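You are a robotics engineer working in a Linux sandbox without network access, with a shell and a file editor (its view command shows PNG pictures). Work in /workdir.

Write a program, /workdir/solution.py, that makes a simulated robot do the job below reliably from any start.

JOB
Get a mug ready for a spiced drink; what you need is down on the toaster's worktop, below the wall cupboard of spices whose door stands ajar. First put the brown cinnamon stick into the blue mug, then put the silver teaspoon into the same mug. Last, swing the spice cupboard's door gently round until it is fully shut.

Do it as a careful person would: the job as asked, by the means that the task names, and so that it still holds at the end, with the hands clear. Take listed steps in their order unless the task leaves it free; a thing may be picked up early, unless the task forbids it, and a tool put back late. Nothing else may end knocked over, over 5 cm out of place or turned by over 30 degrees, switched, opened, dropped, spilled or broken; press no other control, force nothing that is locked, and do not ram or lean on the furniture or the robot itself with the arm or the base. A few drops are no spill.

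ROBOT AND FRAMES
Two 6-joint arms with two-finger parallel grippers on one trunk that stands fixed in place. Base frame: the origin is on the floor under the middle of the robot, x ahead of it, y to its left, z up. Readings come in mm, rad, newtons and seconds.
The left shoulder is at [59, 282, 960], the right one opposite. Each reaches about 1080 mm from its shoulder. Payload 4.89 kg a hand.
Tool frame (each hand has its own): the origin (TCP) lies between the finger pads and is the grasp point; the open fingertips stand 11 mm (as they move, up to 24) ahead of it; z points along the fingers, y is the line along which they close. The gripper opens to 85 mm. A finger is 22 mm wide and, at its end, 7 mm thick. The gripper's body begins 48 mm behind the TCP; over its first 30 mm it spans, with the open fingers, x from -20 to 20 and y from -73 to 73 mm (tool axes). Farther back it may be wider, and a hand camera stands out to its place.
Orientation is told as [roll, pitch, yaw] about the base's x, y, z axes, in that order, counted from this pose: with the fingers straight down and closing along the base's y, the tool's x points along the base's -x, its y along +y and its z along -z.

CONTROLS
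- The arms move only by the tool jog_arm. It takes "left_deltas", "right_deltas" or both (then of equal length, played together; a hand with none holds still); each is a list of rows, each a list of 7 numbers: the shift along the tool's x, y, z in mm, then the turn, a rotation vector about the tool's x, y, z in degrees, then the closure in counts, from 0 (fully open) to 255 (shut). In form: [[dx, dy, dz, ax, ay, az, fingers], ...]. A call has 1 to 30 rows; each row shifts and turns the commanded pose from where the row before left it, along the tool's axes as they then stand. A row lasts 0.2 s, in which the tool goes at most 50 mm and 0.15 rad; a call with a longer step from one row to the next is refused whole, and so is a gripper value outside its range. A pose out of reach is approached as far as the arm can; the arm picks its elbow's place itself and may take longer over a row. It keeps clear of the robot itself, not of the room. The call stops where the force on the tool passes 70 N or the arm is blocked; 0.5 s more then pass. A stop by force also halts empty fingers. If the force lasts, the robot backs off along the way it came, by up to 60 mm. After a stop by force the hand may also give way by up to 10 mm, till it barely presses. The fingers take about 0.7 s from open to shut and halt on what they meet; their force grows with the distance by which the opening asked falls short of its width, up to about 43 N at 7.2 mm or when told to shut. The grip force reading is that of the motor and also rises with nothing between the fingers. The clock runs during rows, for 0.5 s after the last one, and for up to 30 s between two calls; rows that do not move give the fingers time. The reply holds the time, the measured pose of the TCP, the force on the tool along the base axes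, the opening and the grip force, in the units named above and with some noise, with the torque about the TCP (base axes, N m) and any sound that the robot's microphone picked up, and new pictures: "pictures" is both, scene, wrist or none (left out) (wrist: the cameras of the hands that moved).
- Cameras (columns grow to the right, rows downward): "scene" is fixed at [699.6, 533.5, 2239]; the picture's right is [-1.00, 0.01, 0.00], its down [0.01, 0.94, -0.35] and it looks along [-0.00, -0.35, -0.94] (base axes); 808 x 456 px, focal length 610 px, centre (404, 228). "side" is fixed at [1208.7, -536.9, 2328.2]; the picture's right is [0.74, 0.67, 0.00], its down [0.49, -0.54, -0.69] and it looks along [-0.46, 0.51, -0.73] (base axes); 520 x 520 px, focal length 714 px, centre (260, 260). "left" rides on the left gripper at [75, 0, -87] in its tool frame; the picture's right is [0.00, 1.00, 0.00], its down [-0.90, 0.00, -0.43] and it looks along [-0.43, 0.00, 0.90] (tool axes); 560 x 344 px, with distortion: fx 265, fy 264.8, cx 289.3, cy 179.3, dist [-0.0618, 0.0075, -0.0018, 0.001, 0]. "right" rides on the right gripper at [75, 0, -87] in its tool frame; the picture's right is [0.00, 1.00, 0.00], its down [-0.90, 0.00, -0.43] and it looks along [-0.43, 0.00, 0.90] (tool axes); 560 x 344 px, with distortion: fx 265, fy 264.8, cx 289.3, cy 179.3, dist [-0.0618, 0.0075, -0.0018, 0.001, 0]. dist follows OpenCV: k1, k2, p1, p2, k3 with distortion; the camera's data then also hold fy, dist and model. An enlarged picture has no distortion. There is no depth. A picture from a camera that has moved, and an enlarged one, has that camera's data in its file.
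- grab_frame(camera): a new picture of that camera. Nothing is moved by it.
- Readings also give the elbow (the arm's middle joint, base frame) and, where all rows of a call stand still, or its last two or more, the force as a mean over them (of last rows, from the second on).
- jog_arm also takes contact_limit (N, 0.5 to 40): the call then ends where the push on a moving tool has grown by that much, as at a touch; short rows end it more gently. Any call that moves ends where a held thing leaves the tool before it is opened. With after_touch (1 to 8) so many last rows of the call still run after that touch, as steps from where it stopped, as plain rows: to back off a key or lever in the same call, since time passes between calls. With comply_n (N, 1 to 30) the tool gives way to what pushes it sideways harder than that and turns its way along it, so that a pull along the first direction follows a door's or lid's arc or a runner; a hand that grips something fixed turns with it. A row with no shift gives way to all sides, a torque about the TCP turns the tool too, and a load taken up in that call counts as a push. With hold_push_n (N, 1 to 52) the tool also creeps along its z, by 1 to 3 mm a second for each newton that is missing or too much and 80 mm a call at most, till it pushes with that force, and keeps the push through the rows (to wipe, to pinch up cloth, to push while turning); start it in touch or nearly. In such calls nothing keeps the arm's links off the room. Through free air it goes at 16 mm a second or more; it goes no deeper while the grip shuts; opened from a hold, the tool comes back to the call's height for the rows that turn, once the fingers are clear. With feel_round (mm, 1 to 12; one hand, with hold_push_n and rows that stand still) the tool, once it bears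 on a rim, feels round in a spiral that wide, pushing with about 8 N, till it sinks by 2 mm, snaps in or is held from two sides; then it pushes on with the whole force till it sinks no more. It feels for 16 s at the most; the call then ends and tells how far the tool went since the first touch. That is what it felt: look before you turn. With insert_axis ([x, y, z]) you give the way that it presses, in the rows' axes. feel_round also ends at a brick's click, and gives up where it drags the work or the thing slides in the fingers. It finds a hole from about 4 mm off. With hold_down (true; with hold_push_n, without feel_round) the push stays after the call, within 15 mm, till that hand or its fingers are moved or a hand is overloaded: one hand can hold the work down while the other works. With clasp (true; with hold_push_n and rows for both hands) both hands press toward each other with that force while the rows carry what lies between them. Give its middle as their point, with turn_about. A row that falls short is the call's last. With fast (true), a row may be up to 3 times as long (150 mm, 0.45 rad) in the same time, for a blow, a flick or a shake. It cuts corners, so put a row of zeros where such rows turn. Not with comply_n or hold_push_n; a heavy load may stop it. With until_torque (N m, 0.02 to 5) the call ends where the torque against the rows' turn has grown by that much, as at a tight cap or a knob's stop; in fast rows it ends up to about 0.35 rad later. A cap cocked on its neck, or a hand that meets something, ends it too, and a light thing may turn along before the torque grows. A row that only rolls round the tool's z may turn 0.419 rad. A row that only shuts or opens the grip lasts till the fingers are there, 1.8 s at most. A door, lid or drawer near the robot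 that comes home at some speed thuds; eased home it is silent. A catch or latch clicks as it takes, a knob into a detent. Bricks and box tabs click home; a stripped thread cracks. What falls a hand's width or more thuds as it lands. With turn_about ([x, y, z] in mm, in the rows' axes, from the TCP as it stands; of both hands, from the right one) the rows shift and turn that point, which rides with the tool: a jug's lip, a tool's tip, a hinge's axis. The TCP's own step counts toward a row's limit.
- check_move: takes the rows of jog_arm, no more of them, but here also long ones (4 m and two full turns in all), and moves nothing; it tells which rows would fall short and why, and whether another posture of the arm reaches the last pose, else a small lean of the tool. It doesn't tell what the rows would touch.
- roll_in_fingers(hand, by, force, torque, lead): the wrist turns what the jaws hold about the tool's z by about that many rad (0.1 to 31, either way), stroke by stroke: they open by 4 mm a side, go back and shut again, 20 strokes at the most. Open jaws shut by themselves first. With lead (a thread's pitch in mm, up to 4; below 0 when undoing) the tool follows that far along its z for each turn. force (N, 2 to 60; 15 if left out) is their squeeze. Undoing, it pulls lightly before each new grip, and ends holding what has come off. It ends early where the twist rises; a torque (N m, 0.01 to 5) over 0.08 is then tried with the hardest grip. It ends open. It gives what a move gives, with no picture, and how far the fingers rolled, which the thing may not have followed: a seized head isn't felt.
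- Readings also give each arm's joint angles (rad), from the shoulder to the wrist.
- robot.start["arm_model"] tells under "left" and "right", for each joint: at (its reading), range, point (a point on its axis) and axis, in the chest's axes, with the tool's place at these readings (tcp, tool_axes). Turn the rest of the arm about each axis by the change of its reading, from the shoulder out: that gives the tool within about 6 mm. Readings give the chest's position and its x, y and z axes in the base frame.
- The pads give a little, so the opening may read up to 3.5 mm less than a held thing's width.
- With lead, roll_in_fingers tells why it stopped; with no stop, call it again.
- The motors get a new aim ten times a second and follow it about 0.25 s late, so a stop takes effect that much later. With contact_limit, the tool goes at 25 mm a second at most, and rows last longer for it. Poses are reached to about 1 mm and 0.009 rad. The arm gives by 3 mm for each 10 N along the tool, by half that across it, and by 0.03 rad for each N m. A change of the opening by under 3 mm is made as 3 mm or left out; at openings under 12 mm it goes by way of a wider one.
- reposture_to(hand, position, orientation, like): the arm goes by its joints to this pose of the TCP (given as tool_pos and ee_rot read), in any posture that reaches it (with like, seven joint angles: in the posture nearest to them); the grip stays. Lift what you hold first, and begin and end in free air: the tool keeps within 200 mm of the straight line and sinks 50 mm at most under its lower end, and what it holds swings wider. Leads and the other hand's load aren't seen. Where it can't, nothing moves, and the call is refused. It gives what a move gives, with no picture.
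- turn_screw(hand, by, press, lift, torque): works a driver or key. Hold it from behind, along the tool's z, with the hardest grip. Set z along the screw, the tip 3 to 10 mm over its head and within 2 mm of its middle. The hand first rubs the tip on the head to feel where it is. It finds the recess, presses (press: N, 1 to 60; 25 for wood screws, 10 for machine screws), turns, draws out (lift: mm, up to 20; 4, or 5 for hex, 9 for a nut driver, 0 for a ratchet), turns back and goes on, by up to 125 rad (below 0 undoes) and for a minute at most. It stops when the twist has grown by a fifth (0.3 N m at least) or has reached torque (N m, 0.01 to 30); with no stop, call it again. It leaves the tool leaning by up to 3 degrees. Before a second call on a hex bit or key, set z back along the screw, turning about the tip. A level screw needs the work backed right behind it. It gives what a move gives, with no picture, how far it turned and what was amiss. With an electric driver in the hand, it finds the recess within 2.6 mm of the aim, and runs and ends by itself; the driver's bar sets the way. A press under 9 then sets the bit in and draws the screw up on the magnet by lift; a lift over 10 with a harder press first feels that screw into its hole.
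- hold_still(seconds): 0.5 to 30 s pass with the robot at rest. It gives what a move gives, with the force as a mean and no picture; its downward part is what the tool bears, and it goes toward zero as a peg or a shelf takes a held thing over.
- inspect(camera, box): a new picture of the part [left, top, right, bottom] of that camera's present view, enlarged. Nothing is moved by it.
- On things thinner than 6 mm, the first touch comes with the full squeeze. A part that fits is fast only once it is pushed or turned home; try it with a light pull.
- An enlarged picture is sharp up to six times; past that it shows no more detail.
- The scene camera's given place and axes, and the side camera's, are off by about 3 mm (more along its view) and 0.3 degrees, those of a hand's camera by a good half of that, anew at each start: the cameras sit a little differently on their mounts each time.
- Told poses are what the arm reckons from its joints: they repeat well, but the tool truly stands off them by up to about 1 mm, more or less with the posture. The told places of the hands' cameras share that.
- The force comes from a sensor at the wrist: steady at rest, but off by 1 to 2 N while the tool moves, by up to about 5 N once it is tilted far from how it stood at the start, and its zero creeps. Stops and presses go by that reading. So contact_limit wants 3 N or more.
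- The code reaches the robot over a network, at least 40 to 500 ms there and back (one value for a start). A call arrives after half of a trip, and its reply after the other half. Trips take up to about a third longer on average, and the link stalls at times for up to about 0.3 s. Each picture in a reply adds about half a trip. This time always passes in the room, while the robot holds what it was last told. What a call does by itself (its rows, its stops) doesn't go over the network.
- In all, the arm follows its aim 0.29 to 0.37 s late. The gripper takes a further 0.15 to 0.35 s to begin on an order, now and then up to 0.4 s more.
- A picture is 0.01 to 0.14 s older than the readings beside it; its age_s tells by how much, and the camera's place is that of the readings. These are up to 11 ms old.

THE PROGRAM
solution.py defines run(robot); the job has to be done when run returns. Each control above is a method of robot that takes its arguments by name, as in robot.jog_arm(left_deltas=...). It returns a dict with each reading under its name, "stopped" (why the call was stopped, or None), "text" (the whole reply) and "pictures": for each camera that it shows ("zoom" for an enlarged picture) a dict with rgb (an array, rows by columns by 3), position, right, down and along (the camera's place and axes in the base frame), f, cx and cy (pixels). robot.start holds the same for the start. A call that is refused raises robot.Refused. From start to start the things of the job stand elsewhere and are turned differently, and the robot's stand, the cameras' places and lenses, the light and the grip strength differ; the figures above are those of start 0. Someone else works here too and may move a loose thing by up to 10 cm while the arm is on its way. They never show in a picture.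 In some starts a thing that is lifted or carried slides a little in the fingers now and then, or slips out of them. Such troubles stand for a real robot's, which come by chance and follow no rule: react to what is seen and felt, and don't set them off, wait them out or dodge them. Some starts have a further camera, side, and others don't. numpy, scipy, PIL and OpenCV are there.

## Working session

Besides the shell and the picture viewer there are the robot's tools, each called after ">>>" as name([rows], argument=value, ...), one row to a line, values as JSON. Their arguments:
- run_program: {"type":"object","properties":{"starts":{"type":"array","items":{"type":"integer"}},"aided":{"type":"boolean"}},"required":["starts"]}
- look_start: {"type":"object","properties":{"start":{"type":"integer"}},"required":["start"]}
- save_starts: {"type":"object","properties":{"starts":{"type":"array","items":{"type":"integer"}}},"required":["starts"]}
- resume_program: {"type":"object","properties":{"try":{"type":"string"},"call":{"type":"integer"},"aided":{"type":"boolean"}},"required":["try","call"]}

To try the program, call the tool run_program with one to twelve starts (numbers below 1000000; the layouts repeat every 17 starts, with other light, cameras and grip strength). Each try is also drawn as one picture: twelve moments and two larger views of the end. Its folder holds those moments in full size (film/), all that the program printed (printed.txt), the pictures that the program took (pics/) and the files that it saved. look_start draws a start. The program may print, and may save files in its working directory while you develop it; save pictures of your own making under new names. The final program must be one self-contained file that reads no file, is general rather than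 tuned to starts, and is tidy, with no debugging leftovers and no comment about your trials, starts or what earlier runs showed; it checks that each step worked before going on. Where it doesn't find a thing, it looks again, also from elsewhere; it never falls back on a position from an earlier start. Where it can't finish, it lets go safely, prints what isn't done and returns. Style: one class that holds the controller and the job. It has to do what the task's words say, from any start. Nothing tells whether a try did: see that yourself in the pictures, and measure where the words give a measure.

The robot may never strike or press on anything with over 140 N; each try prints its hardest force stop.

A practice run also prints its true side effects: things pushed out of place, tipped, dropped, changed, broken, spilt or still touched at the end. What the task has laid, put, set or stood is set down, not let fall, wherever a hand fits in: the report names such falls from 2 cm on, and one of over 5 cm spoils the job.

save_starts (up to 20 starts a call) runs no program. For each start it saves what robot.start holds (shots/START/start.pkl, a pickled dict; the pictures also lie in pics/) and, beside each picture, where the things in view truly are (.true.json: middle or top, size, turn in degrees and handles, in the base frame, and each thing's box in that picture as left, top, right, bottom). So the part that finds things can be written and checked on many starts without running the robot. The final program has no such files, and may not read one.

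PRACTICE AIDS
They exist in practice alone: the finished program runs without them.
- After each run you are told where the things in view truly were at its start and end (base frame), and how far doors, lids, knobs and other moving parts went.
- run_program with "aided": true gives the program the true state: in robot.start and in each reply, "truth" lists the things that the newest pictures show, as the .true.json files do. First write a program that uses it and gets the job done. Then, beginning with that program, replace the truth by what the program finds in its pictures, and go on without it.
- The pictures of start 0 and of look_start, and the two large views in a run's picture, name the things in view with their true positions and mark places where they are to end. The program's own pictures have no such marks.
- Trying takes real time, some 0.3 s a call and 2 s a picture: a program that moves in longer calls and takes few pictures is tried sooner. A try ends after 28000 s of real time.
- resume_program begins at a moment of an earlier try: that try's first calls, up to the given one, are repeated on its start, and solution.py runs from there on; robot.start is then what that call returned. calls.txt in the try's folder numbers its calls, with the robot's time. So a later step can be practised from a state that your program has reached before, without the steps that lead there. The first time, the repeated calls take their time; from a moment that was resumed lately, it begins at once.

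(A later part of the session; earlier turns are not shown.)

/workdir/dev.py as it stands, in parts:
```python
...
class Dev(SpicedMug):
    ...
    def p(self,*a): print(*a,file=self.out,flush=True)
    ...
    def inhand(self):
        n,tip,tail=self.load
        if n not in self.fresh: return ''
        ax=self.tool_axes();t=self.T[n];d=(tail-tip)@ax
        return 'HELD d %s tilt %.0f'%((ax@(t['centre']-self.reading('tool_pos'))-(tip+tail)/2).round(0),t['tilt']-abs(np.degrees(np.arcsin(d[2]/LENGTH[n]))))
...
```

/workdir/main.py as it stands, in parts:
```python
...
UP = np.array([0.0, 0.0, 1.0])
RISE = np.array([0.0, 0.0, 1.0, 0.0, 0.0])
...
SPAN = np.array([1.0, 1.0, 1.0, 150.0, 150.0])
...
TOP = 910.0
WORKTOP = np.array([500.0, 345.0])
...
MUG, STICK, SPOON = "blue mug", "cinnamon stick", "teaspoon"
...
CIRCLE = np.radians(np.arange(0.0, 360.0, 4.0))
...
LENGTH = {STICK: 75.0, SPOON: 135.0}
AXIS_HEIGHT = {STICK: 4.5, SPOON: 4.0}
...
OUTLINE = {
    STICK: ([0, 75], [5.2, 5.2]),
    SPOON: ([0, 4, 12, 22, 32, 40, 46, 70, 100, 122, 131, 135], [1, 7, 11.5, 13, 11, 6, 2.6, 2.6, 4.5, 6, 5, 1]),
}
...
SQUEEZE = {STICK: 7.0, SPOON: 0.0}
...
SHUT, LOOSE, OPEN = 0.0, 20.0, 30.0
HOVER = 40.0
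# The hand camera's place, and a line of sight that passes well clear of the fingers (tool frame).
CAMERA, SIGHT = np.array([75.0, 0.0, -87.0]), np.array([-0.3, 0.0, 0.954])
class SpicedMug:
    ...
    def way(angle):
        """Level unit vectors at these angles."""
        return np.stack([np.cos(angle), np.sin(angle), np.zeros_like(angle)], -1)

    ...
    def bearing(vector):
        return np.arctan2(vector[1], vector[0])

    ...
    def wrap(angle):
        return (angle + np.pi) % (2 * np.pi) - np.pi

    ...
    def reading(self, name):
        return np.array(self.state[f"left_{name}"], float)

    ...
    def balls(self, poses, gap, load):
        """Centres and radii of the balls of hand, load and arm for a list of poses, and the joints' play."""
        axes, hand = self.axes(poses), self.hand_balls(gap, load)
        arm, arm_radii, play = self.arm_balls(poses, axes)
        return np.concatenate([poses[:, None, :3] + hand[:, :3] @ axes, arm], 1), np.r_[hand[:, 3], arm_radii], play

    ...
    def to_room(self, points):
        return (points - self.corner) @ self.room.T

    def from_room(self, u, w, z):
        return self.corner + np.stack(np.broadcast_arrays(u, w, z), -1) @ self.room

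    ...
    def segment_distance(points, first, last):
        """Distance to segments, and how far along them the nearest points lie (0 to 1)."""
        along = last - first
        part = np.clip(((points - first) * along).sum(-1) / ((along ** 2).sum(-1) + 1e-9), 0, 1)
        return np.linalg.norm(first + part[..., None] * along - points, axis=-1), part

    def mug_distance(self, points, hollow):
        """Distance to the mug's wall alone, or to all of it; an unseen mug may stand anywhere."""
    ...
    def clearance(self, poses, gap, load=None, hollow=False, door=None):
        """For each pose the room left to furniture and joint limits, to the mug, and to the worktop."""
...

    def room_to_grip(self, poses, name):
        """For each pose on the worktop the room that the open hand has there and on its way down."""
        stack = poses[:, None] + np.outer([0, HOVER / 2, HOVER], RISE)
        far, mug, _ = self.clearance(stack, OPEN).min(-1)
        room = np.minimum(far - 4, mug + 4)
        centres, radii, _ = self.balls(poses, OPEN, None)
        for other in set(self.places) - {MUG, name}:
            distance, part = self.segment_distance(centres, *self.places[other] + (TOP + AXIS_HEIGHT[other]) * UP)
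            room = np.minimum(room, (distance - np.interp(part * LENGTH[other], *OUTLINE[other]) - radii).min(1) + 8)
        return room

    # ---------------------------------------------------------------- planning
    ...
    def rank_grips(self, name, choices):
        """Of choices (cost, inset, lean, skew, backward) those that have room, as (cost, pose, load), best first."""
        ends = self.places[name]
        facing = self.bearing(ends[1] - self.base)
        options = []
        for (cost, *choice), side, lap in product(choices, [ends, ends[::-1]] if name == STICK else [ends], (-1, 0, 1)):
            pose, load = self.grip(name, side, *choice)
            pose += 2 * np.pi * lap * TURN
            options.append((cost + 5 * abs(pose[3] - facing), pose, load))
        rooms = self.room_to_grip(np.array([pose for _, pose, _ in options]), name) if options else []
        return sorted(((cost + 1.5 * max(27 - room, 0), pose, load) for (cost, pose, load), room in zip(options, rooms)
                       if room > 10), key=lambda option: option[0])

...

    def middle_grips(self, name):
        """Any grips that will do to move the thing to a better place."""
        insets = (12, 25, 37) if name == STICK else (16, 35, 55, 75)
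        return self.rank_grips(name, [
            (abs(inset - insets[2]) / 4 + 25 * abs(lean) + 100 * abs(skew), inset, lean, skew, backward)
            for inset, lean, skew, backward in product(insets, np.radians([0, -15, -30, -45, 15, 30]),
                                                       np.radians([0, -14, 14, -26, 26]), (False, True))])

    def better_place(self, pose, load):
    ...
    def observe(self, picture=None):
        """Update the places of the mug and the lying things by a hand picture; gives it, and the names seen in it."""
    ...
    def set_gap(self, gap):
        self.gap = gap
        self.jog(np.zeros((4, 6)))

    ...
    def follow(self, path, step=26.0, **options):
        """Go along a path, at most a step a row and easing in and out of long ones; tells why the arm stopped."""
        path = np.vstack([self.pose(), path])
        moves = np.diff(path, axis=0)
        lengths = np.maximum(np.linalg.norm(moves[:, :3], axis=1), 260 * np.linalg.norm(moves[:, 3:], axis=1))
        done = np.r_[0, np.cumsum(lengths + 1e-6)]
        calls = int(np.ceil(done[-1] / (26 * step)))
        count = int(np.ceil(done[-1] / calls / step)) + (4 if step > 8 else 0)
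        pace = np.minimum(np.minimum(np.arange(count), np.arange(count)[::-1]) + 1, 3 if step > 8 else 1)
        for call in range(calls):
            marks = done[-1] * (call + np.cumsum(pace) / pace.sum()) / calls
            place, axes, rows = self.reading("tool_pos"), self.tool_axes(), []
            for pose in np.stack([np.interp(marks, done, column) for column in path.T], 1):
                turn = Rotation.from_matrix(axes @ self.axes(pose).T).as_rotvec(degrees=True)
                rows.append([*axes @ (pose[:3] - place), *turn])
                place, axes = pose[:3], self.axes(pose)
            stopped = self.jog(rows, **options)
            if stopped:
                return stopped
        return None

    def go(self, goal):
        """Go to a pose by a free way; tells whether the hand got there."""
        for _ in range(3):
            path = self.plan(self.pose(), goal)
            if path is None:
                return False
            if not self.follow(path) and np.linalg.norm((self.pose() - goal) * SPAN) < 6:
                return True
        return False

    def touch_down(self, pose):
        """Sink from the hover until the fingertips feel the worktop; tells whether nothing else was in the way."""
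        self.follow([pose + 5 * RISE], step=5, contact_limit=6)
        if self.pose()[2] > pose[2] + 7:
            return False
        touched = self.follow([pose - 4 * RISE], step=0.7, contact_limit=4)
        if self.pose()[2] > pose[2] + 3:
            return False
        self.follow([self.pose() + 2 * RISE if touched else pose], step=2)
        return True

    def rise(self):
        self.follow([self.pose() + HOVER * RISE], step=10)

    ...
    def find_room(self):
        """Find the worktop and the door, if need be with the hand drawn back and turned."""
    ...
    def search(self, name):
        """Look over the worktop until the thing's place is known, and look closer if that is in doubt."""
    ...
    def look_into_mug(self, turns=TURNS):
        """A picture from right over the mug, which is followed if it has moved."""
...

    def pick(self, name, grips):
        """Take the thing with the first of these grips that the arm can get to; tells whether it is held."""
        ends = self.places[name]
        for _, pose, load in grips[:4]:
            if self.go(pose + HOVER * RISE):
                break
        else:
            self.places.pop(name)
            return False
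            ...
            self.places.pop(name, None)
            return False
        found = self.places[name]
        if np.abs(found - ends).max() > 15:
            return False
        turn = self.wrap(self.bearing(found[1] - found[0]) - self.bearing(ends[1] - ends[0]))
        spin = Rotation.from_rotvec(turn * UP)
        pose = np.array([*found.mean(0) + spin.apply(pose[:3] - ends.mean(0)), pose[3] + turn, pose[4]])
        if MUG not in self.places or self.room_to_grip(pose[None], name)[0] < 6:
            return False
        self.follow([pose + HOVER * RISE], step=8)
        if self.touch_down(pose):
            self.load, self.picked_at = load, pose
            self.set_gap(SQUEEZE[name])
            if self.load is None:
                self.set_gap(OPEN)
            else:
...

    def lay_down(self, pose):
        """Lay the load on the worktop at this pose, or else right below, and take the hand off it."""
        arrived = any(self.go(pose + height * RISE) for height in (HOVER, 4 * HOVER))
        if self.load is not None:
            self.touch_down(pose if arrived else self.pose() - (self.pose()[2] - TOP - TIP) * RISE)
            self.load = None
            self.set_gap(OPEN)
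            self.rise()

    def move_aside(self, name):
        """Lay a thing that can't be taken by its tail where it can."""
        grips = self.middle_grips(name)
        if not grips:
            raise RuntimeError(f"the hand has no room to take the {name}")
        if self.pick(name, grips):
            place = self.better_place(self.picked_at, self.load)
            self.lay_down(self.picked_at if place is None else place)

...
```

```bash
cd /workdir && python3 - <<'E'
s=open('main.py').read()
def rep(a,b):
    global s
    assert s.count(a)==1,(s.count(a),a)
    s=s.replace(a,b)
rep('''    def room_to_grip(self, poses, name):
        """For each pose on the worktop the room that the open hand has there and on its way down."""
        stack = poses[:, None] + np.outer([0, HOVER / 2, HOVER], RISE)
        far, mug, _ = self.clearance(stack, OPEN).min(-1)
        room = np.minimum(far - 4, mug + 4)
        centres, radii, _ = self.balls(poses, OPEN, None)
        for other in set(self.places) - {MUG, name}:
            distance, part = self.segment_distance(centres, *self.places[other] + (TOP + AXIS_HEIGHT[other]) * UP)
            room = np.minimum(room, (distance - np.interp(part * LENGTH[other], *OUTLINE[other]) - radii).min(1) + 8)
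        return room
''','''    def other_distance(self, points, name):
        """Distance to what lies on the worktop besides the named thing."""
        for other in set(self.places) - {MUG, name}:
            distance, part = self.segment_distance(points, *self.places[other] + (TOP + AXIS_HEIGHT[other]) * UP)
            return distance - np.interp(part * LENGTH[other], *OUTLINE[other])
        return np.full(points.shape[:-1], np.inf)

    def room_to_grip(self, poses, name, gap=OPEN):
        """For each pose on the worktop the room that the hand has there and on its way down."""
        far, mug, _ = self.clearance(poses[:, None] + np.outer([0, HOVER / 2, HOVER], RISE), gap).min(-1)
        centres, radii, _ = self.balls(poses, gap, None)
        return np.min([far - 4, mug + 4, (self.other_distance(centres, name) - radii).min(1) + 8], 0)
''')
rep('''        rooms = self.room_to_grip(np.array([pose for _, pose, _ in options]), name) if options else []
''','''        rooms = self.room_to_grip(np.array([pose for _, pose, _ in options]), name, self.gap) if options else []
''')
rep('''    def middle_grips(self, name):
        """Any grips that will do to move the thing to a better place."""
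        insets = (12, 25, 37) if name == STICK else (16, 35, 55, 75)
        return self.rank_grips(name, [
            (abs(inset - insets[2]) / 4 + 25 * abs(lean) + 100 * abs(skew), inset, lean, skew, backward)
            for inset, lean, skew, backward in product(insets, np.radians([0, -15, -30, -45, 15, 30]),
                                                       np.radians([0, -14, 14, -26, 26]), (False, True))])
''','''    def middle_grips(self, name, skews, skew_cost):
        """Any grips, at these angles to the thing (degrees), that will do to move it to a better place."""
        insets = (12, 25, 37) if name == STICK else (16, 35, 55, 75)
        return self.rank_grips(name, [
            (abs(inset - insets[2]) / 4 + 25 * abs(lean) + skew_cost * abs(skew), inset, lean, skew, backward)
            for inset, lean, skew, backward in product(insets, np.radians([0, -15, -30, -45, 15, 30]),
                                                       np.radians(skews), (False, True))])

    def way_out(self, name):
        """The shift of a pose that draws the thing best away from the mug, the other thing and the worktop's edges."""
        ends, shifts = self.places[name], DRAG * self.way(CIRCLE)
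        moved = np.linspace(*ends, 8) + TOP * UP + np.multiply.outer([0.2, 0.5, 1.0], shifts)[:, :, None]
        inside = (WORKTOP / 2 - abs(self.to_room(moved)[..., :2] - WORKTOP / 2)).min(-1)
        room = np.min([self.mug_distance(moved, False), self.other_distance(moved, name), inside], (0, -1))
        lengthwise = abs(shifts @ (ends[1] - ends[0])) / LENGTH[name]
        return np.r_[shifts[np.argmax(np.minimum(room, 60).sum(0) + 0.3 * lengthwise)], 0, 0]
''')
rep('''HOVER = 40.0
''','''HOVER, DRAG = 40.0, 50.0
''')
rep('''        """Go along a path, at most a step a row and easing in and out of long ones; tells why the arm stopped."""''',
'''        """Go along a path, at most a step a row and easing in and out of long ones; tells whether it fell short."""''')
rep('''            stopped = self.jog(rows, **options)
            if stopped:
                return stopped
        return None
''','''            if self.jog(rows, **options) or np.linalg.norm((self.pose() - pose) * SPAN) > 12:
                return True
        return False
''')
rep('''            if not self.follow(path) and np.linalg.norm((self.pose() - goal) * SPAN) < 6:
''','''            if not self.follow(path) and np.linalg.norm((self.pose() - goal) * SPAN) < 6:
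''')
a=s.index('    def pick(self, name, grips):');b=s.index('    def lay_down(self')
s=s[:a]+'''    def approach(self, name, grips):
        """Hover over the first of these grips that the arm can get to and aim anew; gives its pose and load, or None."""
        ends = self.places[name]
        for _, pose, load in grips[:4]:
            if self.go(pose + HOVER * RISE):
                break
        else:
            self.places.pop(name)
            return None
        if name not in self.observe()[1]:
            self.places.pop(name, None)
            return None
        found = self.places[name]
        if np.abs(found - ends).max() > 15:
            return None
        turn = self.wrap(self.bearing(found[1] - found[0]) - self.bearing(ends[1] - ends[0]))
        spin = Rotation.from_rotvec(turn * UP)
        pose = np.array([*found.mean(0) + spin.apply(pose[:3] - ends.mean(0)), pose[3] + turn, pose[4]])
        if MUG not in self.places or self.room_to_grip(pose[None], name, self.gap)[0] < 6:
            return None
        del self.places[name]
        self.follow([pose + HOVER * RISE], step=8)
        return pose, load

    def pick(self, name, grips):
        """Take the thing with one of these grips; tells whether it is held."""
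        aim = self.approach(name, grips)
        if aim is None:
            return False
        if self.touch_down(aim[0]):
            self.picked_at, self.load = aim
            self.set_gap(SQUEEZE[name])
            if self.load is None:
                self.set_gap(OPEN)
            else:
                self.stood.discard(name)
        self.rise()
        return self.load is not None

    def drag_out(self, name):
        """Draw a thing that the open hand can't get at into the open, under the shut fingertips."""
        self.gap, shift = SHUT, self.way_out(name)
        holds = [hold for hold in self.middle_grips(name, range(-75, 91, 15), 5)[:60]
                 if self.room_to_grip(hold[1][None] + shift, name, SHUT)[0] > 10]
        if not holds:
            raise RuntimeError(f"the hand has no room to take the {name}")
        aim = self.approach(name, holds)
        if aim is not None:
            if not self.follow([aim[0] + 16 * RISE], step=5, contact_limit=6):
                self.follow([aim[0]], step=0.7, contact_limit=4)
                self.follow([self.pose() + shift], step=4, contact_limit=15)
            self.rise()

'''+s[b:]
rep('''        grips = self.middle_grips(name)
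        if not grips:
            raise RuntimeError(f"the hand has no room to take the {name}")
        if self.pick(name, grips):
''','''        grips = self.middle_grips(name, [0, -14, 14, -26, 26], 100)
        if not grips:
            self.drag_out(name)
        elif self.pick(name, grips):
''')
open('main.py','w').write(s)
E
cp dev.py dev_base.py
cat > dev_drag.py <<'E'
class Dev2(Dev):
    n=0
    def tail_grips(self,name):
        self.n+=1
        return [] if self.n in (1,2,4,5) else super().tail_grips(name)
    def move_aside(self,name):
        if self.n not in (1,2,4,5): return super().move_aside(name)
        e=self.places[name];a=self.bearing(e[1]-e[0]);inw=self.from_room(250.,150.,0.)-e.mean(0)
        d=self.way(a+(0 if self.n in (1,4) else np.pi/2));d=d*np.sign(d@inw)
        self.way_out=lambda n: np.r_[DRAG*d,0,0]
        self.p('DRAG',name,(DRAG*d).round());self.drag_out(name)
    def jog(self,rows,**o):
        s=super().jog(rows,**o);self.p('     F',self.reading('contact_force'));return s
    def see_door(self):
        self.weak=not hasattr(self,'weak');return super().see_door()
    def follow(self,path,step=26.,**o):
        if getattr(self,'weak',False) and step==4: return super().follow(path[:6],step,**o) or True
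        return super().follow(path,step,**o)
Dev=Dev2
E
cat main.py dev.py dev_drag.py > solution.py; python3 -c "import solution"
```

```text
(no output)
```

>>> run_program(starts=[13,6], aided=true)

```text
start 13: the program ran to its end; ended at 295 s after 97 calls; force stops 0; side effects: none; picture: runs/015_start13/film.png
truly, at the start (base frame, mm): cinnamon stick middle [790.0, 226.0, 914.0], turned -67.0 degrees; tea mug top [726.0, 449.0, 916.0], turned 142.0 degrees; teaspoon middle [677.0, 275.0, 913.0], turned 51.0 degrees; spice cupboard door middle [855.0, 260.0, 1673.0], turned to 35.0 degrees (shut 0.0, open 100.0); blue mug middle [712.0, 461.0, 956.0], turned 142.0 degrees; cooker front right burner knob middle [435.0, 389.0, 818.0], turned to 0.0 degrees (shut 0.0, open 170.0)
truly, at the end (base frame, mm): cinnamon stick middle [727.0, 449.0, 940.0], turned 180.0 degrees; tea mug top [726.0, 449.0, 916.0], turned 142.0 degrees; teaspoon middle [741.0, 447.0, 982.0], turned 0.0 degrees; spice cupboard door middle [933.0, 397.0, 1673.0], turned to -0.0 degrees (shut 0.0, open 100.0); turmeric jar middle [870.0, 559.0, 1365.0], turned -68.0 degrees; cumin jar middle [912.0, 517.0, 1365.0], turned -45.0 degrees; oregano jar middle [951.0, 479.0, 1365.0], turned -33.0 degrees; cinnamon jar middle [1003.0, 448.0, 1365.0], turned -45.0 degrees; ginger jar middle [1033.0, 395.0, 1365.0], turned -32.0 degrees; cinnamon jar middle [1046.0, 490.0, 1365.0], turned -19.0 degrees; sage jar middle [960.0, 487.0, 1619.0], turned -44.0 degrees; cloves jar middle [932.0, 540.0, 1619.0], turned -47.0 degrees; ginger jar middle [1075.0, 437.0, 1365.0], turned -29.0 degrees; thyme jar middle [1087.0, 371.0, 1365.0], turned -59.0 degrees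; stock cubes box middle [1007.0, 432.0, 1617.0], turned -40.0 degrees; ginger jar middle [1115.0, 477.0, 1365.0], turned -39.0 degrees
truly, parts that move: spice cupboard door turns from 0 (shut) to 100 (open) degrees: 35 at the start, -0 to 35 on the way, -0 at the end; cooker front right burner knob turns from 0 (shut) to 170 (open) degrees: 0 at the start, 0 to 0 on the way, 0 at the end; dishwasher program dial turns from 0 (shut) to 240 (open) degrees: 0 at the start, 0 to 0 on the way, 0 at the end; dishwasher power button slides from 0 (shut) to 2 (open) mm: -0 at the start, -0 to -0 on the way, -0 at the end; cooker back right burner knob turns from 0 (shut) to 170 (open) degrees: -0 at the start, -0 to -0 on the way, -0 at the end; dishwasher start button slides from 0 (shut) to 2 (open) mm: -0 at the start, -0 to -0 on the way, -0 at the end; cooker back left burner knob turns from 0 (shut) to 170 (open) degrees: -0 at the start, -0 to -0 on the way, -0 at the end
obs 19 t 294.2 picks 3

start 6: the program ran to its end; ended at 224 s after 79 calls; force stops 0; side effects: none; picture: runs/015_start6/film.png
truly, at the start (base frame, mm): cinnamon stick middle [727.0, 315.0, 914.0], turned -55.0 degrees; tea mug top [681.0, 452.0, 916.0], turned 27.0 degrees; teaspoon middle [777.0, 160.0, 913.0], turned -150.0 degrees; spice cupboard door middle [855.0, 260.0, 1673.0], turned to 35.0 degrees (shut 0.0, open 100.0); blue mug middle [698.0, 460.0, 956.0], turned 27.0 degrees; cooker front right burner knob middle [435.0, 389.0, 818.0], turned to 0.0 degrees (shut 0.0, open 170.0)
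truly, at the end (base frame, mm): cinnamon stick middle [681.0, 451.0, 941.0], turned 4.0 degrees; tea mug top [681.0, 452.0, 916.0], turned 27.0 degrees; teaspoon middle [695.0, 452.0, 981.0], turned 2.0 degrees; spice cupboard door middle [933.0, 397.0, 1673.0], turned to -0.0 degrees (shut 0.0, open 100.0); toaster lever middle [982.0, 439.0, 1036.0], slid to -0.0 (shut 0.0, open 76.0); blue mug middle [697.0, 460.0, 956.0], turned 27.0 degrees
truly, parts that move: spice cupboard door turns from 0 (shut) to 100 (open) degrees: 35 at the start, -0 to 35 on the way, -0 at the end; cooker front right burner knob turns from 0 (shut) to 170 (open) degrees: 0 at the start, 0 to 0 on the way, 0 at the end; dishwasher program dial turns from 0 (shut) to 240 (open) degrees: 0 at the start, 0 to 0 on the way, 0 at the end; dishwasher power button slides from 0 (shut) to 2 (open) mm: -0 at the start, -0 to -0 on the way, -0 at the end; cooker back right burner knob turns from 0 (shut) to 170 (open) degrees: -0 at the start, -0 to -0 on the way, -0 at the end; toaster lever slides from 0 (shut) to 76 (open) mm: -0 at the start, -0 to -0 on the way, -0 at the end; dishwasher start button slides from 0 (shut) to 2 (open) mm: -0 at the start, -0 to -0 on the way, -0 at the end; cooker back left burner knob turns from 0 (shut) to 170 (open) degrees: -0 at the start, -0 to -0 on the way, -0 at the end
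obs 17 t 223.8 picks 2
```

```bash
cd /workdir; python3 rep.py 015; for s in 13 6; do echo == $s; grep -E -A1 "drag_out" runs/015_start$s/dev.txt | grep -v "^--" | paste - - | cut -c1-75,120-200 | awk 'NR%4==2||NR%4==3' ; grep -E "DRAG|CHANGED" runs/015_start$s/dev.txt | cut -c1-110; done; grep -A40 "^DOOR 3" runs/015_start6/dev.txt | cut -c1-120
```

```text
015_start6 s s s P:cinn[-54 -42] r21 in:T s s P:teas[-151 -20] r57 in:T door:35.7 door:21.9 click door:None | held 4,7
015_start13 s s s P:cinn[114 -42] r26 in:T s s P:teas[ 52 -20] r28 SLIP@t193jog miss s P:teas[ 52 -20] r26 in:T door:35.7 door:21.9 click door:None | held 7,7
== 13
DRAG cinnamon stick [-20.  46.  -0.]
   CHANGED cinnamon stick [790.0, 226.0, 914.0] -67.0 -> [782.0, 244.0, 914.0] -67.0 0
DRAG cinnamon stick [-46. -20.  -0.]
   CHANGED cinnamon stick [782.0, 244.0, 914.0] -67.0 -> [775.0, 241.0, 914.0] -67.0 0
   CHANGED cinnamon stick [725.0, 450.0, 951.0] -177.0 -> [727.0, 449.0, 940.0] -180.0 33
DRAG teaspoon [31. 39.  0.]
DRAG teaspoon [ 39. -31.  -0.]
   CHANGED teaspoon [678.0, 277.0, 913.0] 51.0 -> [683.0, 272.0, 913.0] 51.0 1
   CHANGED teaspoon [683.0, 272.0, 913.0] 51.0 -> [687.0, 277.0, 913.0] 51.0 1
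   CHANGED teaspoon [729.0, 450.0, 990.0] 3.0 -> [741.0, 447.0, 982.0] 0.0 50
== 6
DRAG cinnamon stick [ 29. -41.   0.]
   CHANGED cinnamon stick [727.0, 315.0, 914.0] -55.0 -> [734.0, 305.0, 914.0] -55.0 0
DRAG cinnamon stick [40. 29.  0.]
   CHANGED cinnamon stick [734.0, 305.0, 914.0] -55.0 -> [740.0, 308.0, 914.0] -55.0 0
   CHANGED cinnamon stick [680.0, 453.0, 952.0] 5.0 -> [681.0, 452.0, 941.0] 4.0 35
DRAG teaspoon [44. 24. -0.]
DRAG teaspoon [-24.  44.  -0.]
   CHANGED teaspoon [683.0, 453.0, 990.0] 4.0 -> [695.0, 452.0, 981.0] 2.0 50
DOOR 35.7
t189 jog 23 [ 696.  207. 1384.] [59. 55.] w 0.0 32.0   
     F [-0.6  0.8  0.1]
   DOORMOVED 31.0
t194 jog 19 [ 708.  280. 1384.] [55. 55.] w 0.0 31.8   
     F [-0.2  0.5  0.2]
   DOORMOVED 20.8
t198 jog 19 [ 725.  350. 1384.] [47. 55.] w 0.0 32.1   
     F [0.  0.5 0.4]
t201 jog 13 [ 677.  240. 1384.] [47. 55.] w 0.0 31.8   
     F [0.  1.  0.9]
DOOR 21.9
t204 jog 7 [ 707.  304. 1384.] [49. 55.] w 0.0 31.9   
     F [-0.7  0.2  0.2]
   DOORMOVED 15.9
t209 jog 22 [ 741.  382. 1384.] [48. 55.] w 0.0 32.3   
     F [-0.5  0.7 -0.5]
   DOORMOVED -0.0
t214 jog 22 [ 789.  454. 1384.] [46. 55.] w 0.0 32.2  click 
     F [-0.6  0.4 -0.4]
t219 jog 19 [ 807.  475. 1385.] [45. 55.] w 0.0 32.5   
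     F [-4.7 -0.8 -1. ]
t220 jog 19 [ 807.  474. 1385.] [46. 55.] w 0.0 32.4 row 5 (left hand): the force on the tool changed by as much as w  
     F [-3.4 -0.2  0.7]
t224 jog 13 [ 723.  390. 1383.] [45. 55.] w 0.0 32.3   
     F [-0.2  0.6  0.1]
DOOR None
```

```bash
cd /workdir && grep -A14 "DRAG" runs/015_start6/dev.txt | cut -c1-130 | sed -n '1,15p;32,48p'; grep -B8 -A16 "left the tool" runs/015_start13/dev.txt | cut -c1-170
```

```text
DRAG cinnamon stick [ 29. -41.   0.]
t14 jog 13 [727. 318. 974.] [-25.   0.] w 0.0 32.1   
     F [ 0.2  0.3 -0.1]
  OBS3 approach  | blue 0.12 v0.5   | cinn 0.65 v0.6 SEEN e-2.1,1.6,0 | teas 0.36 v0.4  e80.2,1.4,10
t16 jog 1 [728. 318. 975.] [-25.   0.] w 0.0 32.0   
     F [ 0.2 -0.5 -0.6]
t18 jog 5 [727. 318. 950.] [-25.   0.] w 0.0 32.2   
     F [0.1 0.1 0.5]
t22 jog 23 [727. 318. 942.] [-24.   0.] w 0.0 30.0 row 17 (left hand): the force on the tool changed by as much as   
     F [ 0.6 -0.1  1.5]
   CHANGED cinnamon stick [727.0, 315.0, 914.0] -55.0 -> [734.0, 305.0, 914.0] -55.0 0
t25 jog 13 [755. 278. 942.] [-24.   0.] w 0.0 30.0   
     F [0.8 0.3 0.6]
t28 jog 9 [756. 278. 982.] [-24.   0.] w 0.0 32.7   
     F [ 0.3  0.4 -0.6]
--
DRAG teaspoon [44. 24. -0.]
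t111 jog 19 [768. 160. 975.] [14.  0.] w 0.0 31.8   
     F [ 0.2  0.2 -0.3]
  OBS10 approach  | blue 0.11 v0.6   | teas 0.35 v0.4  e-4.6,-4.4,3
t116 jog 13 [ 629.  270. 1083.] [10. 35.] w 30.0 0.0   
     F [ 0.8  0.  -0.4]
  OBS11 search  | blue 0.86 v1.0 SEEN e3.1 | teas 0.73 v1.0 SEEN e-3.4,-3.7,-1
DRAG teaspoon [-24.  44.  -0.]
t120 jog 13 [768. 159. 974.] [14. -0.] w 0.0 32.6   
     F [ 0.1  0.2 -1.1]
  OBS12 approach  | blue 0.11 v0.6   | teas 0.35 v0.4  e-4.7,-4.4,3
t125 jog 13 [ 628.  269. 1083.] [10. 35.] w 30.0 0.1   
     F [ 0.5  0.9 -0.8]
  OBS13 search  | blue 0.85 v1.0 SEEN e3.2 | teas 0.73 v1.0 SEEN e-4.3,-3.7,-1
PICK teaspoon cost 26 [-151.  -20.] room 57
t132 jog 20 [649. 186. 972.] [-73.  16.] w 30.0 0.0   
     F [-0.5  1.7 -0.7]
t187 jog 14 [714. 309. 936.] [ 51. -20.] w 30.0 0.1 row 14 (left hand): the force on the tool changed by as much as   
     F [-0.8  0.8  0.1]
t188 jog 2 [713. 309. 938.] [ 51. -20.] w 30.0 0.0   
     F [-0.7  1.2 -0.1]
t190 jog 4 [713. 309. 938.] [ 51. -20.] w 11.9 29.0   HELD d [-2.  0.  0.] tilt 1
     F [-0.9  1.1 -0.1]
   CHANGED teaspoon [683.0, 272.0, 913.0] 51.0 -> [687.0, 277.0, 913.0] 51.0 1
t193 jog 9 [714. 309. 976.] [ 51. -20.] w 0.0 23.8 row 9 (left hand): the held thing left the tool; the commanded p  
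     F [-0.7  1.5 -1. ]
PICKED False
t198 jog 19 [ 629.  267. 1083.] [10. 35.] w 30.0 0.1   
     F [ 0.3  0.1 -0.7]
  OBS15 search  | blue 0.80 v1.0 SEEN e4.4 | teas 0.81 v1.0 SEEN e0.9,1.5,1
PICK teaspoon cost 21 [ 52. -20.] room 26
t206 jog 18 [718. 318. 977.] [ 52. -20.] w 30.0 0.1   
     F [-1.3  1.2 -1.1]
  OBS16 approach  | blue 0.06 v0.5   | teas 0.86 v1.0 SEEN e-1.1,-0.5,-0
t208 jog 1 [717. 315. 977.] [ 51. -20.] w 30.0 0.1   
     F [-0.5  1.3 -1.1]
t211 jog 8 [718. 314. 941.] [ 51. -20.] w 30.0 0.1   
     F [-0.9  1.3 -1. ]
t214 jog 13 [719. 314. 936.] [ 51. -20.] w 30.0 0.1 row 12 (left hand): the force on the tool changed by as much as   
     F [-1.   0.7  0.7]
t215 jog 2 [719. 315. 938.] [ 51. -20.] w 30.0 0.1   
```

```bash
cd /workdir && cat > t17.py <<'E'
import glob,re,sys,numpy as np
n={'cinn':0,'teas':0}
for r in sorted(glob.glob('runs/01[1-9]_start*')+glob.glob('runs/02*_start*')):
    prev=None;cur=''
    try: L=open(r+'/dev.txt').readlines()
    except: continue
    for l in L:
        if l.startswith('PICK '): cur=l.split()[1][:4]+re.search(r'\[.*\]',l)[0];prev=None;n[cur[:4]]+=1
        m=re.search(r'w (\S+) (\S+) .*HELD d \[(.*)\] tilt (\S+)',l)
        if m:
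            v=np.array([*map(float,m[3].split()),float(m[4])])
            if prev is not None and np.abs(v-prev).max()>2.5: print(r[5:],cur,' '.join(l.split()[:2]),prev,'->',v,'w',m[1],m[2])
            prev=v
        if 'left the tool' in l: print(r[5:],cur,' '.join(l.split()[:2]),'SLIP after',prev,re.search(r'w \S+ \S+ row \d+',l)[0])
print(n)
E
python3 t17.py; python3 - <<'E'
import json,glob
for f in glob.glob('/workdir/shots/0/pics/*left*.true.json'):
    for t in json.load(open(f))['things']:
        if t['name'] in('teaspoon','cinnamon stick'): print(t)
E
```

```text
011_start1 teas[103. -20.] t115 stand_in_mug [ 0.  1.  1. -2.] -> [ 2.  0. -3. -7.] w 12.0 19.9
012_start12 teas[ 72. -20.] t113 come_over_mug SLIP after [-0. -0.  2.  1.] w 0.0 24.7 row 5
012_start14 teas[-24.   0.] t108 come_over_mug [-0. -0.  3.  1.] -> [ 4. -0.  5.  3.] w 12.1 44.0
012_start14 teas[-24.   0.] t157 let_go [ 4. -1.  5.  3.] -> [ 4. -1. -3. -7.] w 12.1 43.5
012_start2 cinn[-159.  -50.] t44 come_over_mug [ 1.  0.  3. -1.] -> [-0. -0.  4.  4.] w 10.3 11.7
012_start9 cinn[-154.  -45.] t59 touch_down [-10.   1. -12.  -0.] -> [ -7.   0. -14.   5.] w 10.5 12.9
013_start12 teas[ 73. -20.] t96 look_at SLIP after [-1. -2.  1.  1.] w 0.0 24.2 row 5
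013_start14 teas[ 99. -20.] t162 look_at [-2.  1.  0.  1.] -> [-3. -0.  3.  3.] w 12.1 44.1
013_start14 teas[ 99. -20.] t167 come_over_mug [-3. -0.  3.  3.] -> [-5.  0.  7.  7.] w 12.1 43.6
013_start14 teas[ 99. -20.] t172 stand_in_mug [-5.  0.  7.  7.] -> [-3.  0.  4.  3.] w 12.1 43.9
013_start16 teas[-66. -30.] t165 stand_in_mug [-1.  0.  6.  4.] -> [2. 0. 6. 2.] w 12.0 24.6
013_start3 teas[ 83. -20.] t143 look_at SLIP after [-1.  1.  2.  1.] w 0.0 30.2 row 12
013_start3 teas[-124.  -45.] t211 touch_down SLIP after [-23.  -3. -17.   2.] w 0.0 30.5 row 7
014_start13 cinn[113. -42.] t35 pick [ 1.  0.  0. -0.] -> [-4.  0.  5.  7.] w 10.5 10.1
014_start6 teas[-151.  -20.] t114 stand_in_mug [-2. -1.  1.  0.] -> [-0. -1. -4. -6.] w 11.9 40.0
014_start7 teas[133.   0.] t126 stand_in_mug [ 1.  1.  1. -1.] -> [ 1.  2. -3. -5.] w 12.0 28.8
015_start13 teas[ 52. -20.] t193 jog SLIP after [-2.  0.  0.  1.] w 0.0 23.8 row 9
015_start13 teas[ 52. -20.] t226 jog [-2. -0.  3.  3.] -> [-4. -0.  7.  7.] w 11.9 29.7
015_start13 teas[ 52. -20.] t236 jog [-4. -1.  7.  7.] -> [-2. -1.  1. -1.] w 11.9 29.8
015_start13 teas[ 52. -20.] t239 jog [-2. -1.  1. -1.] -> [ 0. -0. -4. -6.] w 11.9 29.6
015_start6 teas[-151.  -20.] t174 jog [-1. -1.  1.  0.] -> [ 1. -1. -4. -7.] w 11.9 39.7
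{'cinn': 32, 'teas': 42}
{'name': 'cinnamon stick', 'centre': [743.0, 391.0, 914.0], 'size': [75.0, 11.0, 9.0], 'yaw': 142.0, 'tilt': 0, 'foot_top_z': [910.0, 919.0], 'box': [332, 224, 362, 247]}
{'name': 'teaspoon', 'centre': [750.0, 197.0, 913.0], 'size': [135.0, 26.0, 6.0], 'yaw': 33.0, 'tilt': 1, 'foot_top_z': [909.0, 917.0], 'handles': [[767.0, 208.0, 914.0]], 'box': [219, 212, 265, 259]}
```

```bash
cd /workdir && python3 - <<'E'
s=open('main.py').read()
def rep(a,b):
    global s
    assert s.count(a)==1,(s.count(a),a)
    s=s.replace(a,b)
rep('''    def room_to_grip(self, poses, name, gap=OPEN):
        """For each pose on the worktop the room that the hand has there and on its way down."""
        far, mug, _ = self.clearance(poses[:, None] + np.outer([0, HOVER / 2, HOVER], RISE), gap).min(-1)
        centres, radii, _ = self.balls(poses, gap, None)
''','''    def room_to_grip(self, poses, name):
        """For each pose on the worktop the room that the open hand has there and on its way down."""
        far, mug, _ = self.clearance(poses[:, None] + np.outer([0, HOVER / 2, HOVER], RISE), OPEN).min(-1)
        centres, radii, _ = self.balls(poses, OPEN, None)
''')
rep("for _, pose, _ in options]), name, self.gap) if options","for _, pose, _ in options]), name) if options")
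rep("self.room_to_grip(pose[None], name, self.gap)[0] < 6","self.room_to_grip(pose[None], name)[0] < 6")
rep('''        if name not in self.observe()[1]:
            self.places.pop(name, None)
            return None
        found = self.places[name]
        if np.abs(found - ends).max() > 15:
''','''        self.observe()
        found = self.places.get(name)
        if found is None or np.abs(found - ends).max() > 15:
''')
a=s.index('        self.gap, shift = SHUT, self.way_out(name)');b=s.index('    def lay_down(self')
s=s[:a]+'''        shift = self.way_out(name)
        holds = [hold for hold in self.middle_grips(name, range(-75, 91, 15), 5)[:60]
                 if self.room_to_grip(hold[1][None] + shift, name)[0] > 10]
        if not holds:
            raise RuntimeError(f"the hand has no room to take the {name}")
        aim = self.approach(name, holds)
        if aim is not None:
            self.set_gap(SHUT)
            if not self.follow([aim[0] + 16 * RISE], step=5, contact_limit=6):
                self.follow([aim[0]], step=0.7, contact_limit=4)
                pressed = self.pose() - 2 * RISE
                self.follow([pressed, pressed + shift], step=3, contact_limit=20)
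            self.rise()

'''+s[b:]
rep('''self.follow([self.pose() + 2 * RISE if touched else pose], step=2)''','''self.follow([self.pose() + BACK[0] * RISE if touched else pose], step=2)''')
rep('''HOVER, DRAG = 40.0, 50.0
''','''HOVER, DRAG = 40.0, 50.0
BACK = [2.0]
''')
open('main.py','w').write(s)
E
cat > dev_slip.py <<'E'
class Dev3(Dev):
    def run(self):
        self.find_room();self.gap=OPEN;self.look_into_mug();self.search(STICK);name=SPOON
        for k in range(15):
            self.gap=OPEN
            if not self.search(name): break
            b=(2,0,3.5)[k%3];BACK[0]=b
            g=self.tail_grips(name)
            if not g: self.move_aside(name);continue
            if not self.pick(name,g): print(k,b,'pick failed');continue
            out=[self.inhand()];p=self.pose();BACK[0]=1
            for d in ([0,0,50,.35,0],[0,0,20,-.2,-.2],[0,0,50,.3,0],[0,0,0,0,0]):
                self.go(p+d)
                if self.load is None: out.append('SLIP');break
            else:
                out.append(self.inhand());self.lay_down(self.picked_at)
                self.observe()
            print(k,b,np.degrees(p[4]).round(),*out)
Dev=Dev3
E
cat main.py dev.py dev_slip.py > solution.py; python3 -c "import solution"
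```

```text
(no output)
```

>>> run_program(starts=[12,13], aided=true)

```text
start 12: the program ran to its end; ended at 636 s after 273 calls; force stops 0; side effects: none; picture: runs/016_start12/film.png
truly, at the start (base frame, mm): cinnamon stick middle [579.0, 295.0, 914.0], turned -34.0 degrees; tea mug top [713.0, 349.0, 916.0], turned -42.0 degrees; teaspoon middle [833.0, 236.0, 913.0], turned 71.0 degrees; spice cupboard door middle [820.0, 295.0, 1673.0], turned to 35.0 degrees (shut 0.0, open 100.0); blue mug middle [727.0, 336.0, 956.0], turned -42.0 degrees; cooker front right burner knob middle [400.0, 424.0, 818.0], turned to 0.0 degrees (shut 0.0, open 170.0)
truly, at the end (base frame, mm): cinnamon stick middle [579.0, 295.0, 914.0], turned -34.0 degrees; tea mug top [713.0, 349.0, 916.0], turned -42.0 degrees; teaspoon middle [810.0, 246.0, 913.0], turned 62.0 degrees; spice cupboard door middle [820.0, 295.0, 1673.0], turned to 35.0 degrees (shut 0.0, open 100.0); blue mug middle [727.0, 336.0, 956.0], turned -42.0 degrees; toaster middle [925.0, 496.0, 1005.0], turned 45.0 degrees; toaster browning dial middle [1045.0, 418.0, 948.0], turned to 100.0 degrees (shut 0.0, open 250.0); dishwasher start button middle [743.0, 108.0, 771.0], slid to -0.0 (shut 0.0, open 2.0); dishwasher program dial middle [557.0, 282.0, 777.0], turned to 0.0 degrees (shut 0.0, open 240.0); toaster cord middle [1011.0, 633.0, 944.0]; bean jar middle [803.0, 682.0, 1027.0], turned -60.0 degrees; ginger jar middle [997.0, 430.0, 1365.0], turned -32.0 degrees
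truly, parts that move: spice cupboard door turns from 0 (shut) to 100 (open) degrees: 35 at the start, 35 to 35 on the way, 35 at the end; cooker front right burner knob turns from 0 (shut) to 170 (open) degrees: 0 at the start, 0 to 0 on the way, 0 at the end; dishwasher program dial turns from 0 (shut) to 240 (open) degrees: 0 at the start, 0 to 0 on the way, 0 at the end; toaster cancel button slides from 0 (shut) to 2 (open) mm: -0 at the start, -0 to -0 on the way, -0 at the end; toaster browning dial turns from 0 (shut) to 250 (open) degrees: 100 at the start, 100 to 100 on the way, 100 at the end; dishwasher start button slides from 0 (shut) to 2 (open) mm: -0 at the start, -0 to -0 on the way, -0 at the end
0 2 -20.0 HELD d [-0. -0.  1.] tilt 1 HELD d [-0. -1.  1.] tilt 1
1 0 -20.0 HELD d [ 1. -1. -0.] tilt 1 HELD d [ 0. -1. -1.] tilt -0
2 3.5 -20.0 HELD d [ 0. -1.  3.] tilt 1 HELD d [ 0. -1.  3.] tilt 0
3 2 -20.0 HELD d [ 0. -1.  1.] tilt 1 HELD d [-1. -1.  2.] tilt 1
4 0 -20.0 HELD d [ 0. -0. -0.] tilt 1 HELD d [-1.  0.  3.] tilt 3
5 3.5 -20.0 HELD d [-0. -1.  3.] tilt 1 HELD d [-1. -1.  2.] tilt 1
6 2 -20.0 HELD d [ 1. -1.  2.] tilt 1 HELD d [-1. -0.  2.] tilt -0
7 0 -20.0 HELD d [0. 1. 0.] tilt 1 HELD d [ 0.  0. -0.] tilt 1
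8 3.5 -20.0 HELD d [-1. -0.  2.] tilt 1 HELD d [-1. -0.  2.] tilt 1
9 2 -20.0 HELD d [-0. -0.  0.] tilt 1 HELD d [ 0. -0.  1.] tilt 1
10 0 -20.0 HELD d [-0. -1. -0.] tilt 1 HELD d [ 0. -0. -1.] tilt 1
11 3.5 -20.0 HELD d [-0. -0.  2.] tilt 1 HELD d [-1. -1.  3.] tilt 1
12 2 -20.0 HELD d [-0. -1.  2.] tilt 1 HELD d [ 0. -0.  1.] tilt 0
13 0 -20.0 HELD d [0. 1. 0.] tilt 1 HELD d [-0.  1. -1.] tilt 1
14 3.5 -20.0 HELD d [-1. -1.  3.] tilt 1 HELD d [-4.  1.  8.] tilt 6
obs 33 t 635.3 picks 15

start 13: the program ran to its end; ended at 617 s after 239 calls; force stops 0; side effects: none; picture: runs/016_start13/film.png
truly, at the start (base frame, mm): cinnamon stick middle [790.0, 226.0, 914.0], turned -67.0 degrees; tea mug top [726.0, 449.0, 916.0], turned 142.0 degrees; teaspoon middle [677.0, 275.0, 913.0], turned 51.0 degrees; spice cupboard door middle [855.0, 260.0, 1673.0], turned to 35.0 degrees (shut 0.0, open 100.0); blue mug middle [712.0, 461.0, 956.0], turned 142.0 degrees; cooker front right burner knob middle [435.0, 389.0, 818.0], turned to 0.0 degrees (shut 0.0, open 170.0)
truly, at the end (base frame, mm): cinnamon stick middle [790.0, 226.0, 914.0], turned -67.0 degrees; teaspoon middle [658.0, 349.0, 913.0], turned 41.0 degrees; spice cupboard door middle [855.0, 260.0, 1673.0], turned to 35.0 degrees (shut 0.0, open 100.0); blue mug middle [712.0, 461.0, 956.0], turned 142.0 degrees; toaster middle [960.0, 461.0, 1005.0], turned 45.0 degrees; dishwasher program dial middle [592.0, 246.0, 777.0], turned to 0.0 degrees (shut 0.0, open 240.0); dishwasher power button middle [528.0, 323.0, 771.0], slid to -0.0 (shut 0.0, open 2.0); bean jar middle [838.0, 647.0, 1027.0], turned -60.0 degrees; cooker front right burner knob middle [435.0,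 389.0, 818.0], turned to 0.0 degrees (shut 0.0, open 170.0); cooker back right burner knob middle [391.0, 432.0, 818.0], turned to -0.0 degrees (shut 0.0, open 170.0); dishwasher start button middle [779.0, 72.0, 771.0], slid to -0.0 (shut 0.0, open 2.0); cooker back left burner knob middle [348.0, 476.0, 818.0], turned to -0.0 degrees (shut 0.0, open 170.0); toaster cord middle [1046.0, 597.0, 944.0]; bag of onions middle [672.0, 806.0, 990.0], turned -135.0 degrees; turmeric jar middle [870.0, 559.0, 1365.0], turned -68.0 degrees; cumin jar middle [912.0, 517.0, 1365.0], turned -45.0 degrees
truly, parts that move: spice cupboard door turns from 0 (shut) to 100 (open) degrees: 35 at the start, 35 to 35 on the way, 35 at the end; cooker front right burner knob turns from 0 (shut) to 170 (open) degrees: 0 at the start, 0 to 0 on the way, 0 at the end; dishwasher program dial turns from 0 (shut) to 240 (open) degrees: 0 at the start, 0 to 0 on the way, 0 at the end; dishwasher power button slides from 0 (shut) to 2 (open) mm: -0 at the start, -0 to -0 on the way, -0 at the end; cooker back right burner knob turns from 0 (shut) to 170 (open) degrees: -0 at the start, -0 to -0 on the way, -0 at the end; dishwasher start button slides from 0 (shut) to 2 (open) mm: -0 at the start, -0 to -0 on the way, -0 at the end; cooker back left burner knob turns from 0 (shut) to 170 (open) degrees: -0 at the start, -0 to -0 on the way, -0 at the end; cooker front left burner knob turns from 0 (shut) to 170 (open) degrees: 0 at the start, 0 to 0 on the way, 0 at the end
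0 2 pick failed
1 0 -0.0 HELD d [ 1. -0.  0.] tilt 1 HELD d [ 2. -0. -0.] tilt 0
2 3.5 -0.0 HELD d [ 1. -0.  3.] tilt 1 HELD d [ 2. -0.  6.] tilt 4
3 2 -0.0 HELD d [ 0. -0.  2.] tilt 1 SLIP
4 0 -0.0 HELD d [1. 0. 0.] tilt 1 HELD d [ 1. -0. -0.] tilt 1
5 3.5 -0.0 HELD d [ 1. -0.  3.] tilt 1 HELD d [ 1. -1.  2.] tilt 1
6 2 0.0 HELD d [ 3. -0.  1.] tilt 1 HELD d [ 3. -0.  1.] tilt -1
7 0 -0.0 HELD d [ 2. -1. -0.] tilt 1 HELD d [ 2. -0.  3.] tilt 3
8 3.5 pick failed
9 2 -0.0 HELD d [1. 0. 2.] tilt 1 HELD d [ 1. -1.  5.] tilt 3
10 0 0.0 HELD d [ 2. -0.  0.] tilt 1 HELD d [ 2. -1.  0.] tilt 1
11 3.5 pick failed
12 2 -0.0 HELD d [0. 0. 2.] tilt 1 HELD d [-0.  0. 10.] tilt 8
13 0 -0.0 HELD d [ 2. -1. -0.] tilt 1 HELD d [ 2. -1.  2.] tilt 2
14 3.5 0.0 HELD d [ 1. -0.  6.] tilt 4 SLIP
obs 32 t 616.9 picks 15
```

```bash
cd /workdir && python3 t17.py | grep "^016" | cut -c1-150; grep -B4 -A3 "PICKED False" runs/016_start13/dev.txt | cut -c1-170
```

```text
016_start12 teas[ 73. -20.] t209 run [ 0.  0. -0.  1.] -> [-1.  0.  3.  3.] w 11.8 30.7
016_start12 teas[ 73. -20.] t217 touch_down [-1. -0.  3.  2.] -> [ 1. -0. -0.  1.] w 11.8 30.6
016_start12 teas[ 63. -20.] t618 run [-1. -1.  3.  1.] -> [-3.  0.  6.  3.] w 11.8 30.8
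016_start12 teas[ 63. -20.] t623 run [-3.  0.  6.  3.] -> [-4.  1.  8.  6.] w 11.8 31.1
016_start12 teas[ 63. -20.] t628 touch_down [-4.  1.  9.  6.] -> [-2.  1.  4.  1.] w 11.8 30.8
016_start13 teas[36.  0.] t103 run [ 1.  0.  3. -0.] -> [ 1.  0.  6. -4.] w 11.9 29.7
016_start13 teas[36.  0.] t107 run [ 1.  0.  6. -4.] -> [ 1. -0.  7.  3.] w 11.9 29.1
016_start13 teas[36.  0.] t115 touch_down SLIP after [1. 0. 6. 4.] w 0.0 24.0 row 7
016_start13 teas[35.  0.] t145 run SLIP after [ 0. -0.  2.  1.] w 0.0 24.4 row 8
016_start13 teas[45.  0.] t339 touch_down [ 2. -0.  3.  2.] -> [ 2. -1.  0. -0.] w 11.9 29.8
016_start13 teas[45.  0.] t366 pick SLIP after [ 2. -0. -0.  1.] w 0.0 21.9 row 7
016_start13 teas[46.  0.] t399 run [ 2. -0.  4.  3.] -> [ 1. -1.  5. -3.] w 11.9 29.5
016_start13 teas[46.  0.] t402 run [ 1. -1.  5. -3.] -> [2. 0. 5. 3.] w 11.9 29.2
016_start13 teas[46.  0.] t413 touch_down [ 2. -0.  5.  2.] -> [ 1. -0.  2.  1.] w 11.9 30.0
016_start13 teas[45.  0.] t488 pick SLIP after [ 1. -0.  2.  1.] w 0.0 24.3 row 7
016_start13 teas[49.  0.] t521 run [ 1. -0.  2.  1.] -> [-0. -1. 10. -8.] w 11.9 29.2
016_start13 teas[49.  0.] t524 run [-0. -1. 10. -8.] -> [0. 0. 9. 8.] w 11.9 29.3
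016_start13 teas[49.  0.] t533 touch_down SLIP after [-1. -0.  9.  8.] w 0.0 24.4 row 8
016_start13 teas[49.  0.] t571 run [ 2. -0.  2. -2.] -> [2. 0. 2. 1.] w 11.9 29.2
016_start13 teas[49.  0.] t582 touch_down [ 2. -1.  3.  2.] -> [2. 0. 0. 1.] w 11.9 29.7
016_start13 teas[49.  0.] t608 pick [0. 0. 3. 1.] -> [ 1. -0.  6.  4.] w 11.9 30.1
016_start13 teas[49.  0.] t614 run SLIP after [-0.  0.  6.  4.] w 0.0 23.9 row 9
PICK teaspoon cost 24 [ 52. -10.] room 34
   CHANGED teaspoon [677.0, 275.0, 913.0] 51.0 -> [665.0, 345.0, 913.0] 36.0 1
t19 approach 17 [704. 312. 976.] [ 52. -10.] w 30.0 0.0   
  OBS3 approach  | blue 0.07 v0.4   | cinn 0.99 v1.0 SEEN e2.6,1.7,0 | teas 0.62 v0.6 SEEN e0.1,0.6,-1
PICKED False
t25 look_at 19 [ 644.  356. 1031.] [-27.  15.] w 30.0 0.1   
  OBS4 look_at  | blue 0.73 v0.8 SEEN e3.5 | cinn 0.24 v0.0   | teas 0.83 v1.0 SEEN e0.4,1.8,1
PICK teaspoon cost 51 [37.  0.] room 11
--
t360 touch_down 13 [710. 377. 934.] [45.  0.] w 30.0 0.1   
t361 touch_down 1 [710. 377. 934.] [45.  0.] w 30.0 0.1   
t364 pick 4 [709. 377. 934.] [45.  0.] w 11.9 30.0   HELD d [ 2. -0. -0.] tilt 1
t366 pick 9 [710. 377. 961.] [45.  0.] w 0.0 21.9 row 7 (left hand): the held thing left the tool; the commanded p  
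PICKED False
t370 search 14 [ 629.  267. 1084.] [10. 35.] w 30.0 0.0   
  OBS20 search  | blue 0.77 v1.0 SEEN e4.3 | cinn 0.90 v1.0 SEEN e0.7,0.8,1 | teas 0.73 v1.0 SEEN e0.3,1.4,1
PICK teaspoon cost 62 [46.  0.] room 12
--
t483 touch_down 2 [711. 375. 937.] [44. -0.] w 30.0 0.1   
t486 pick 4 [711. 375. 937.] [44.  0.] w 11.9 29.6   HELD d [ 1. -0.  2.] tilt 1
   CHANGED teaspoon [674.0, 338.0, 913.0] 44.0 -> [674.0, 341.0, 913.0] 48.0 1
t488 pick 9 [711. 375. 968.] [44.  0.] w 0.0 24.3 row 7 (left hand): the held thing left the tool; the commanded p  
PICKED False
t492 search 15 [ 629.  267. 1083.] [10. 35.] w 30.0 0.0   
  OBS26 search  | blue 0.77 v1.0 SEEN e4.5 | cinn 0.91 v1.0 SEEN e0.7,0.9,1 | teas 0.75 v1.0 SEEN e1.1,1.1,1
PICK teaspoon cost 65 [49.  0.] room 10
```

```bash
cd /workdir && python3 - <<'E'
s=open('main.py').read()
def rep(a,b):
    global s
    assert s.count(a)==1,(s.count(a),a)
    s=s.replace(a,b)
rep('BACK = [2.0]\n','')
a=s.index('        touched = self.follow([pose - 4 * RISE]');b=s.index('    def rise(self)')
s=s[:a]+'''        if not self.follow([pose - 4 * RISE], step=0.7, contact_limit=4):
            self.follow([pose], step=2)
        return self.pose()[2] < pose[2] + 3

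'''+s[b:]
open('main.py','w').write(s)
E
sed -i 's/        if getattr(self,.weak.,False) and step==4.*/        pass/' dev_drag.py
cat main.py dev.py dev_drag.py > solution.py; python3 -c "import solution"
```

```text
(no output)
```

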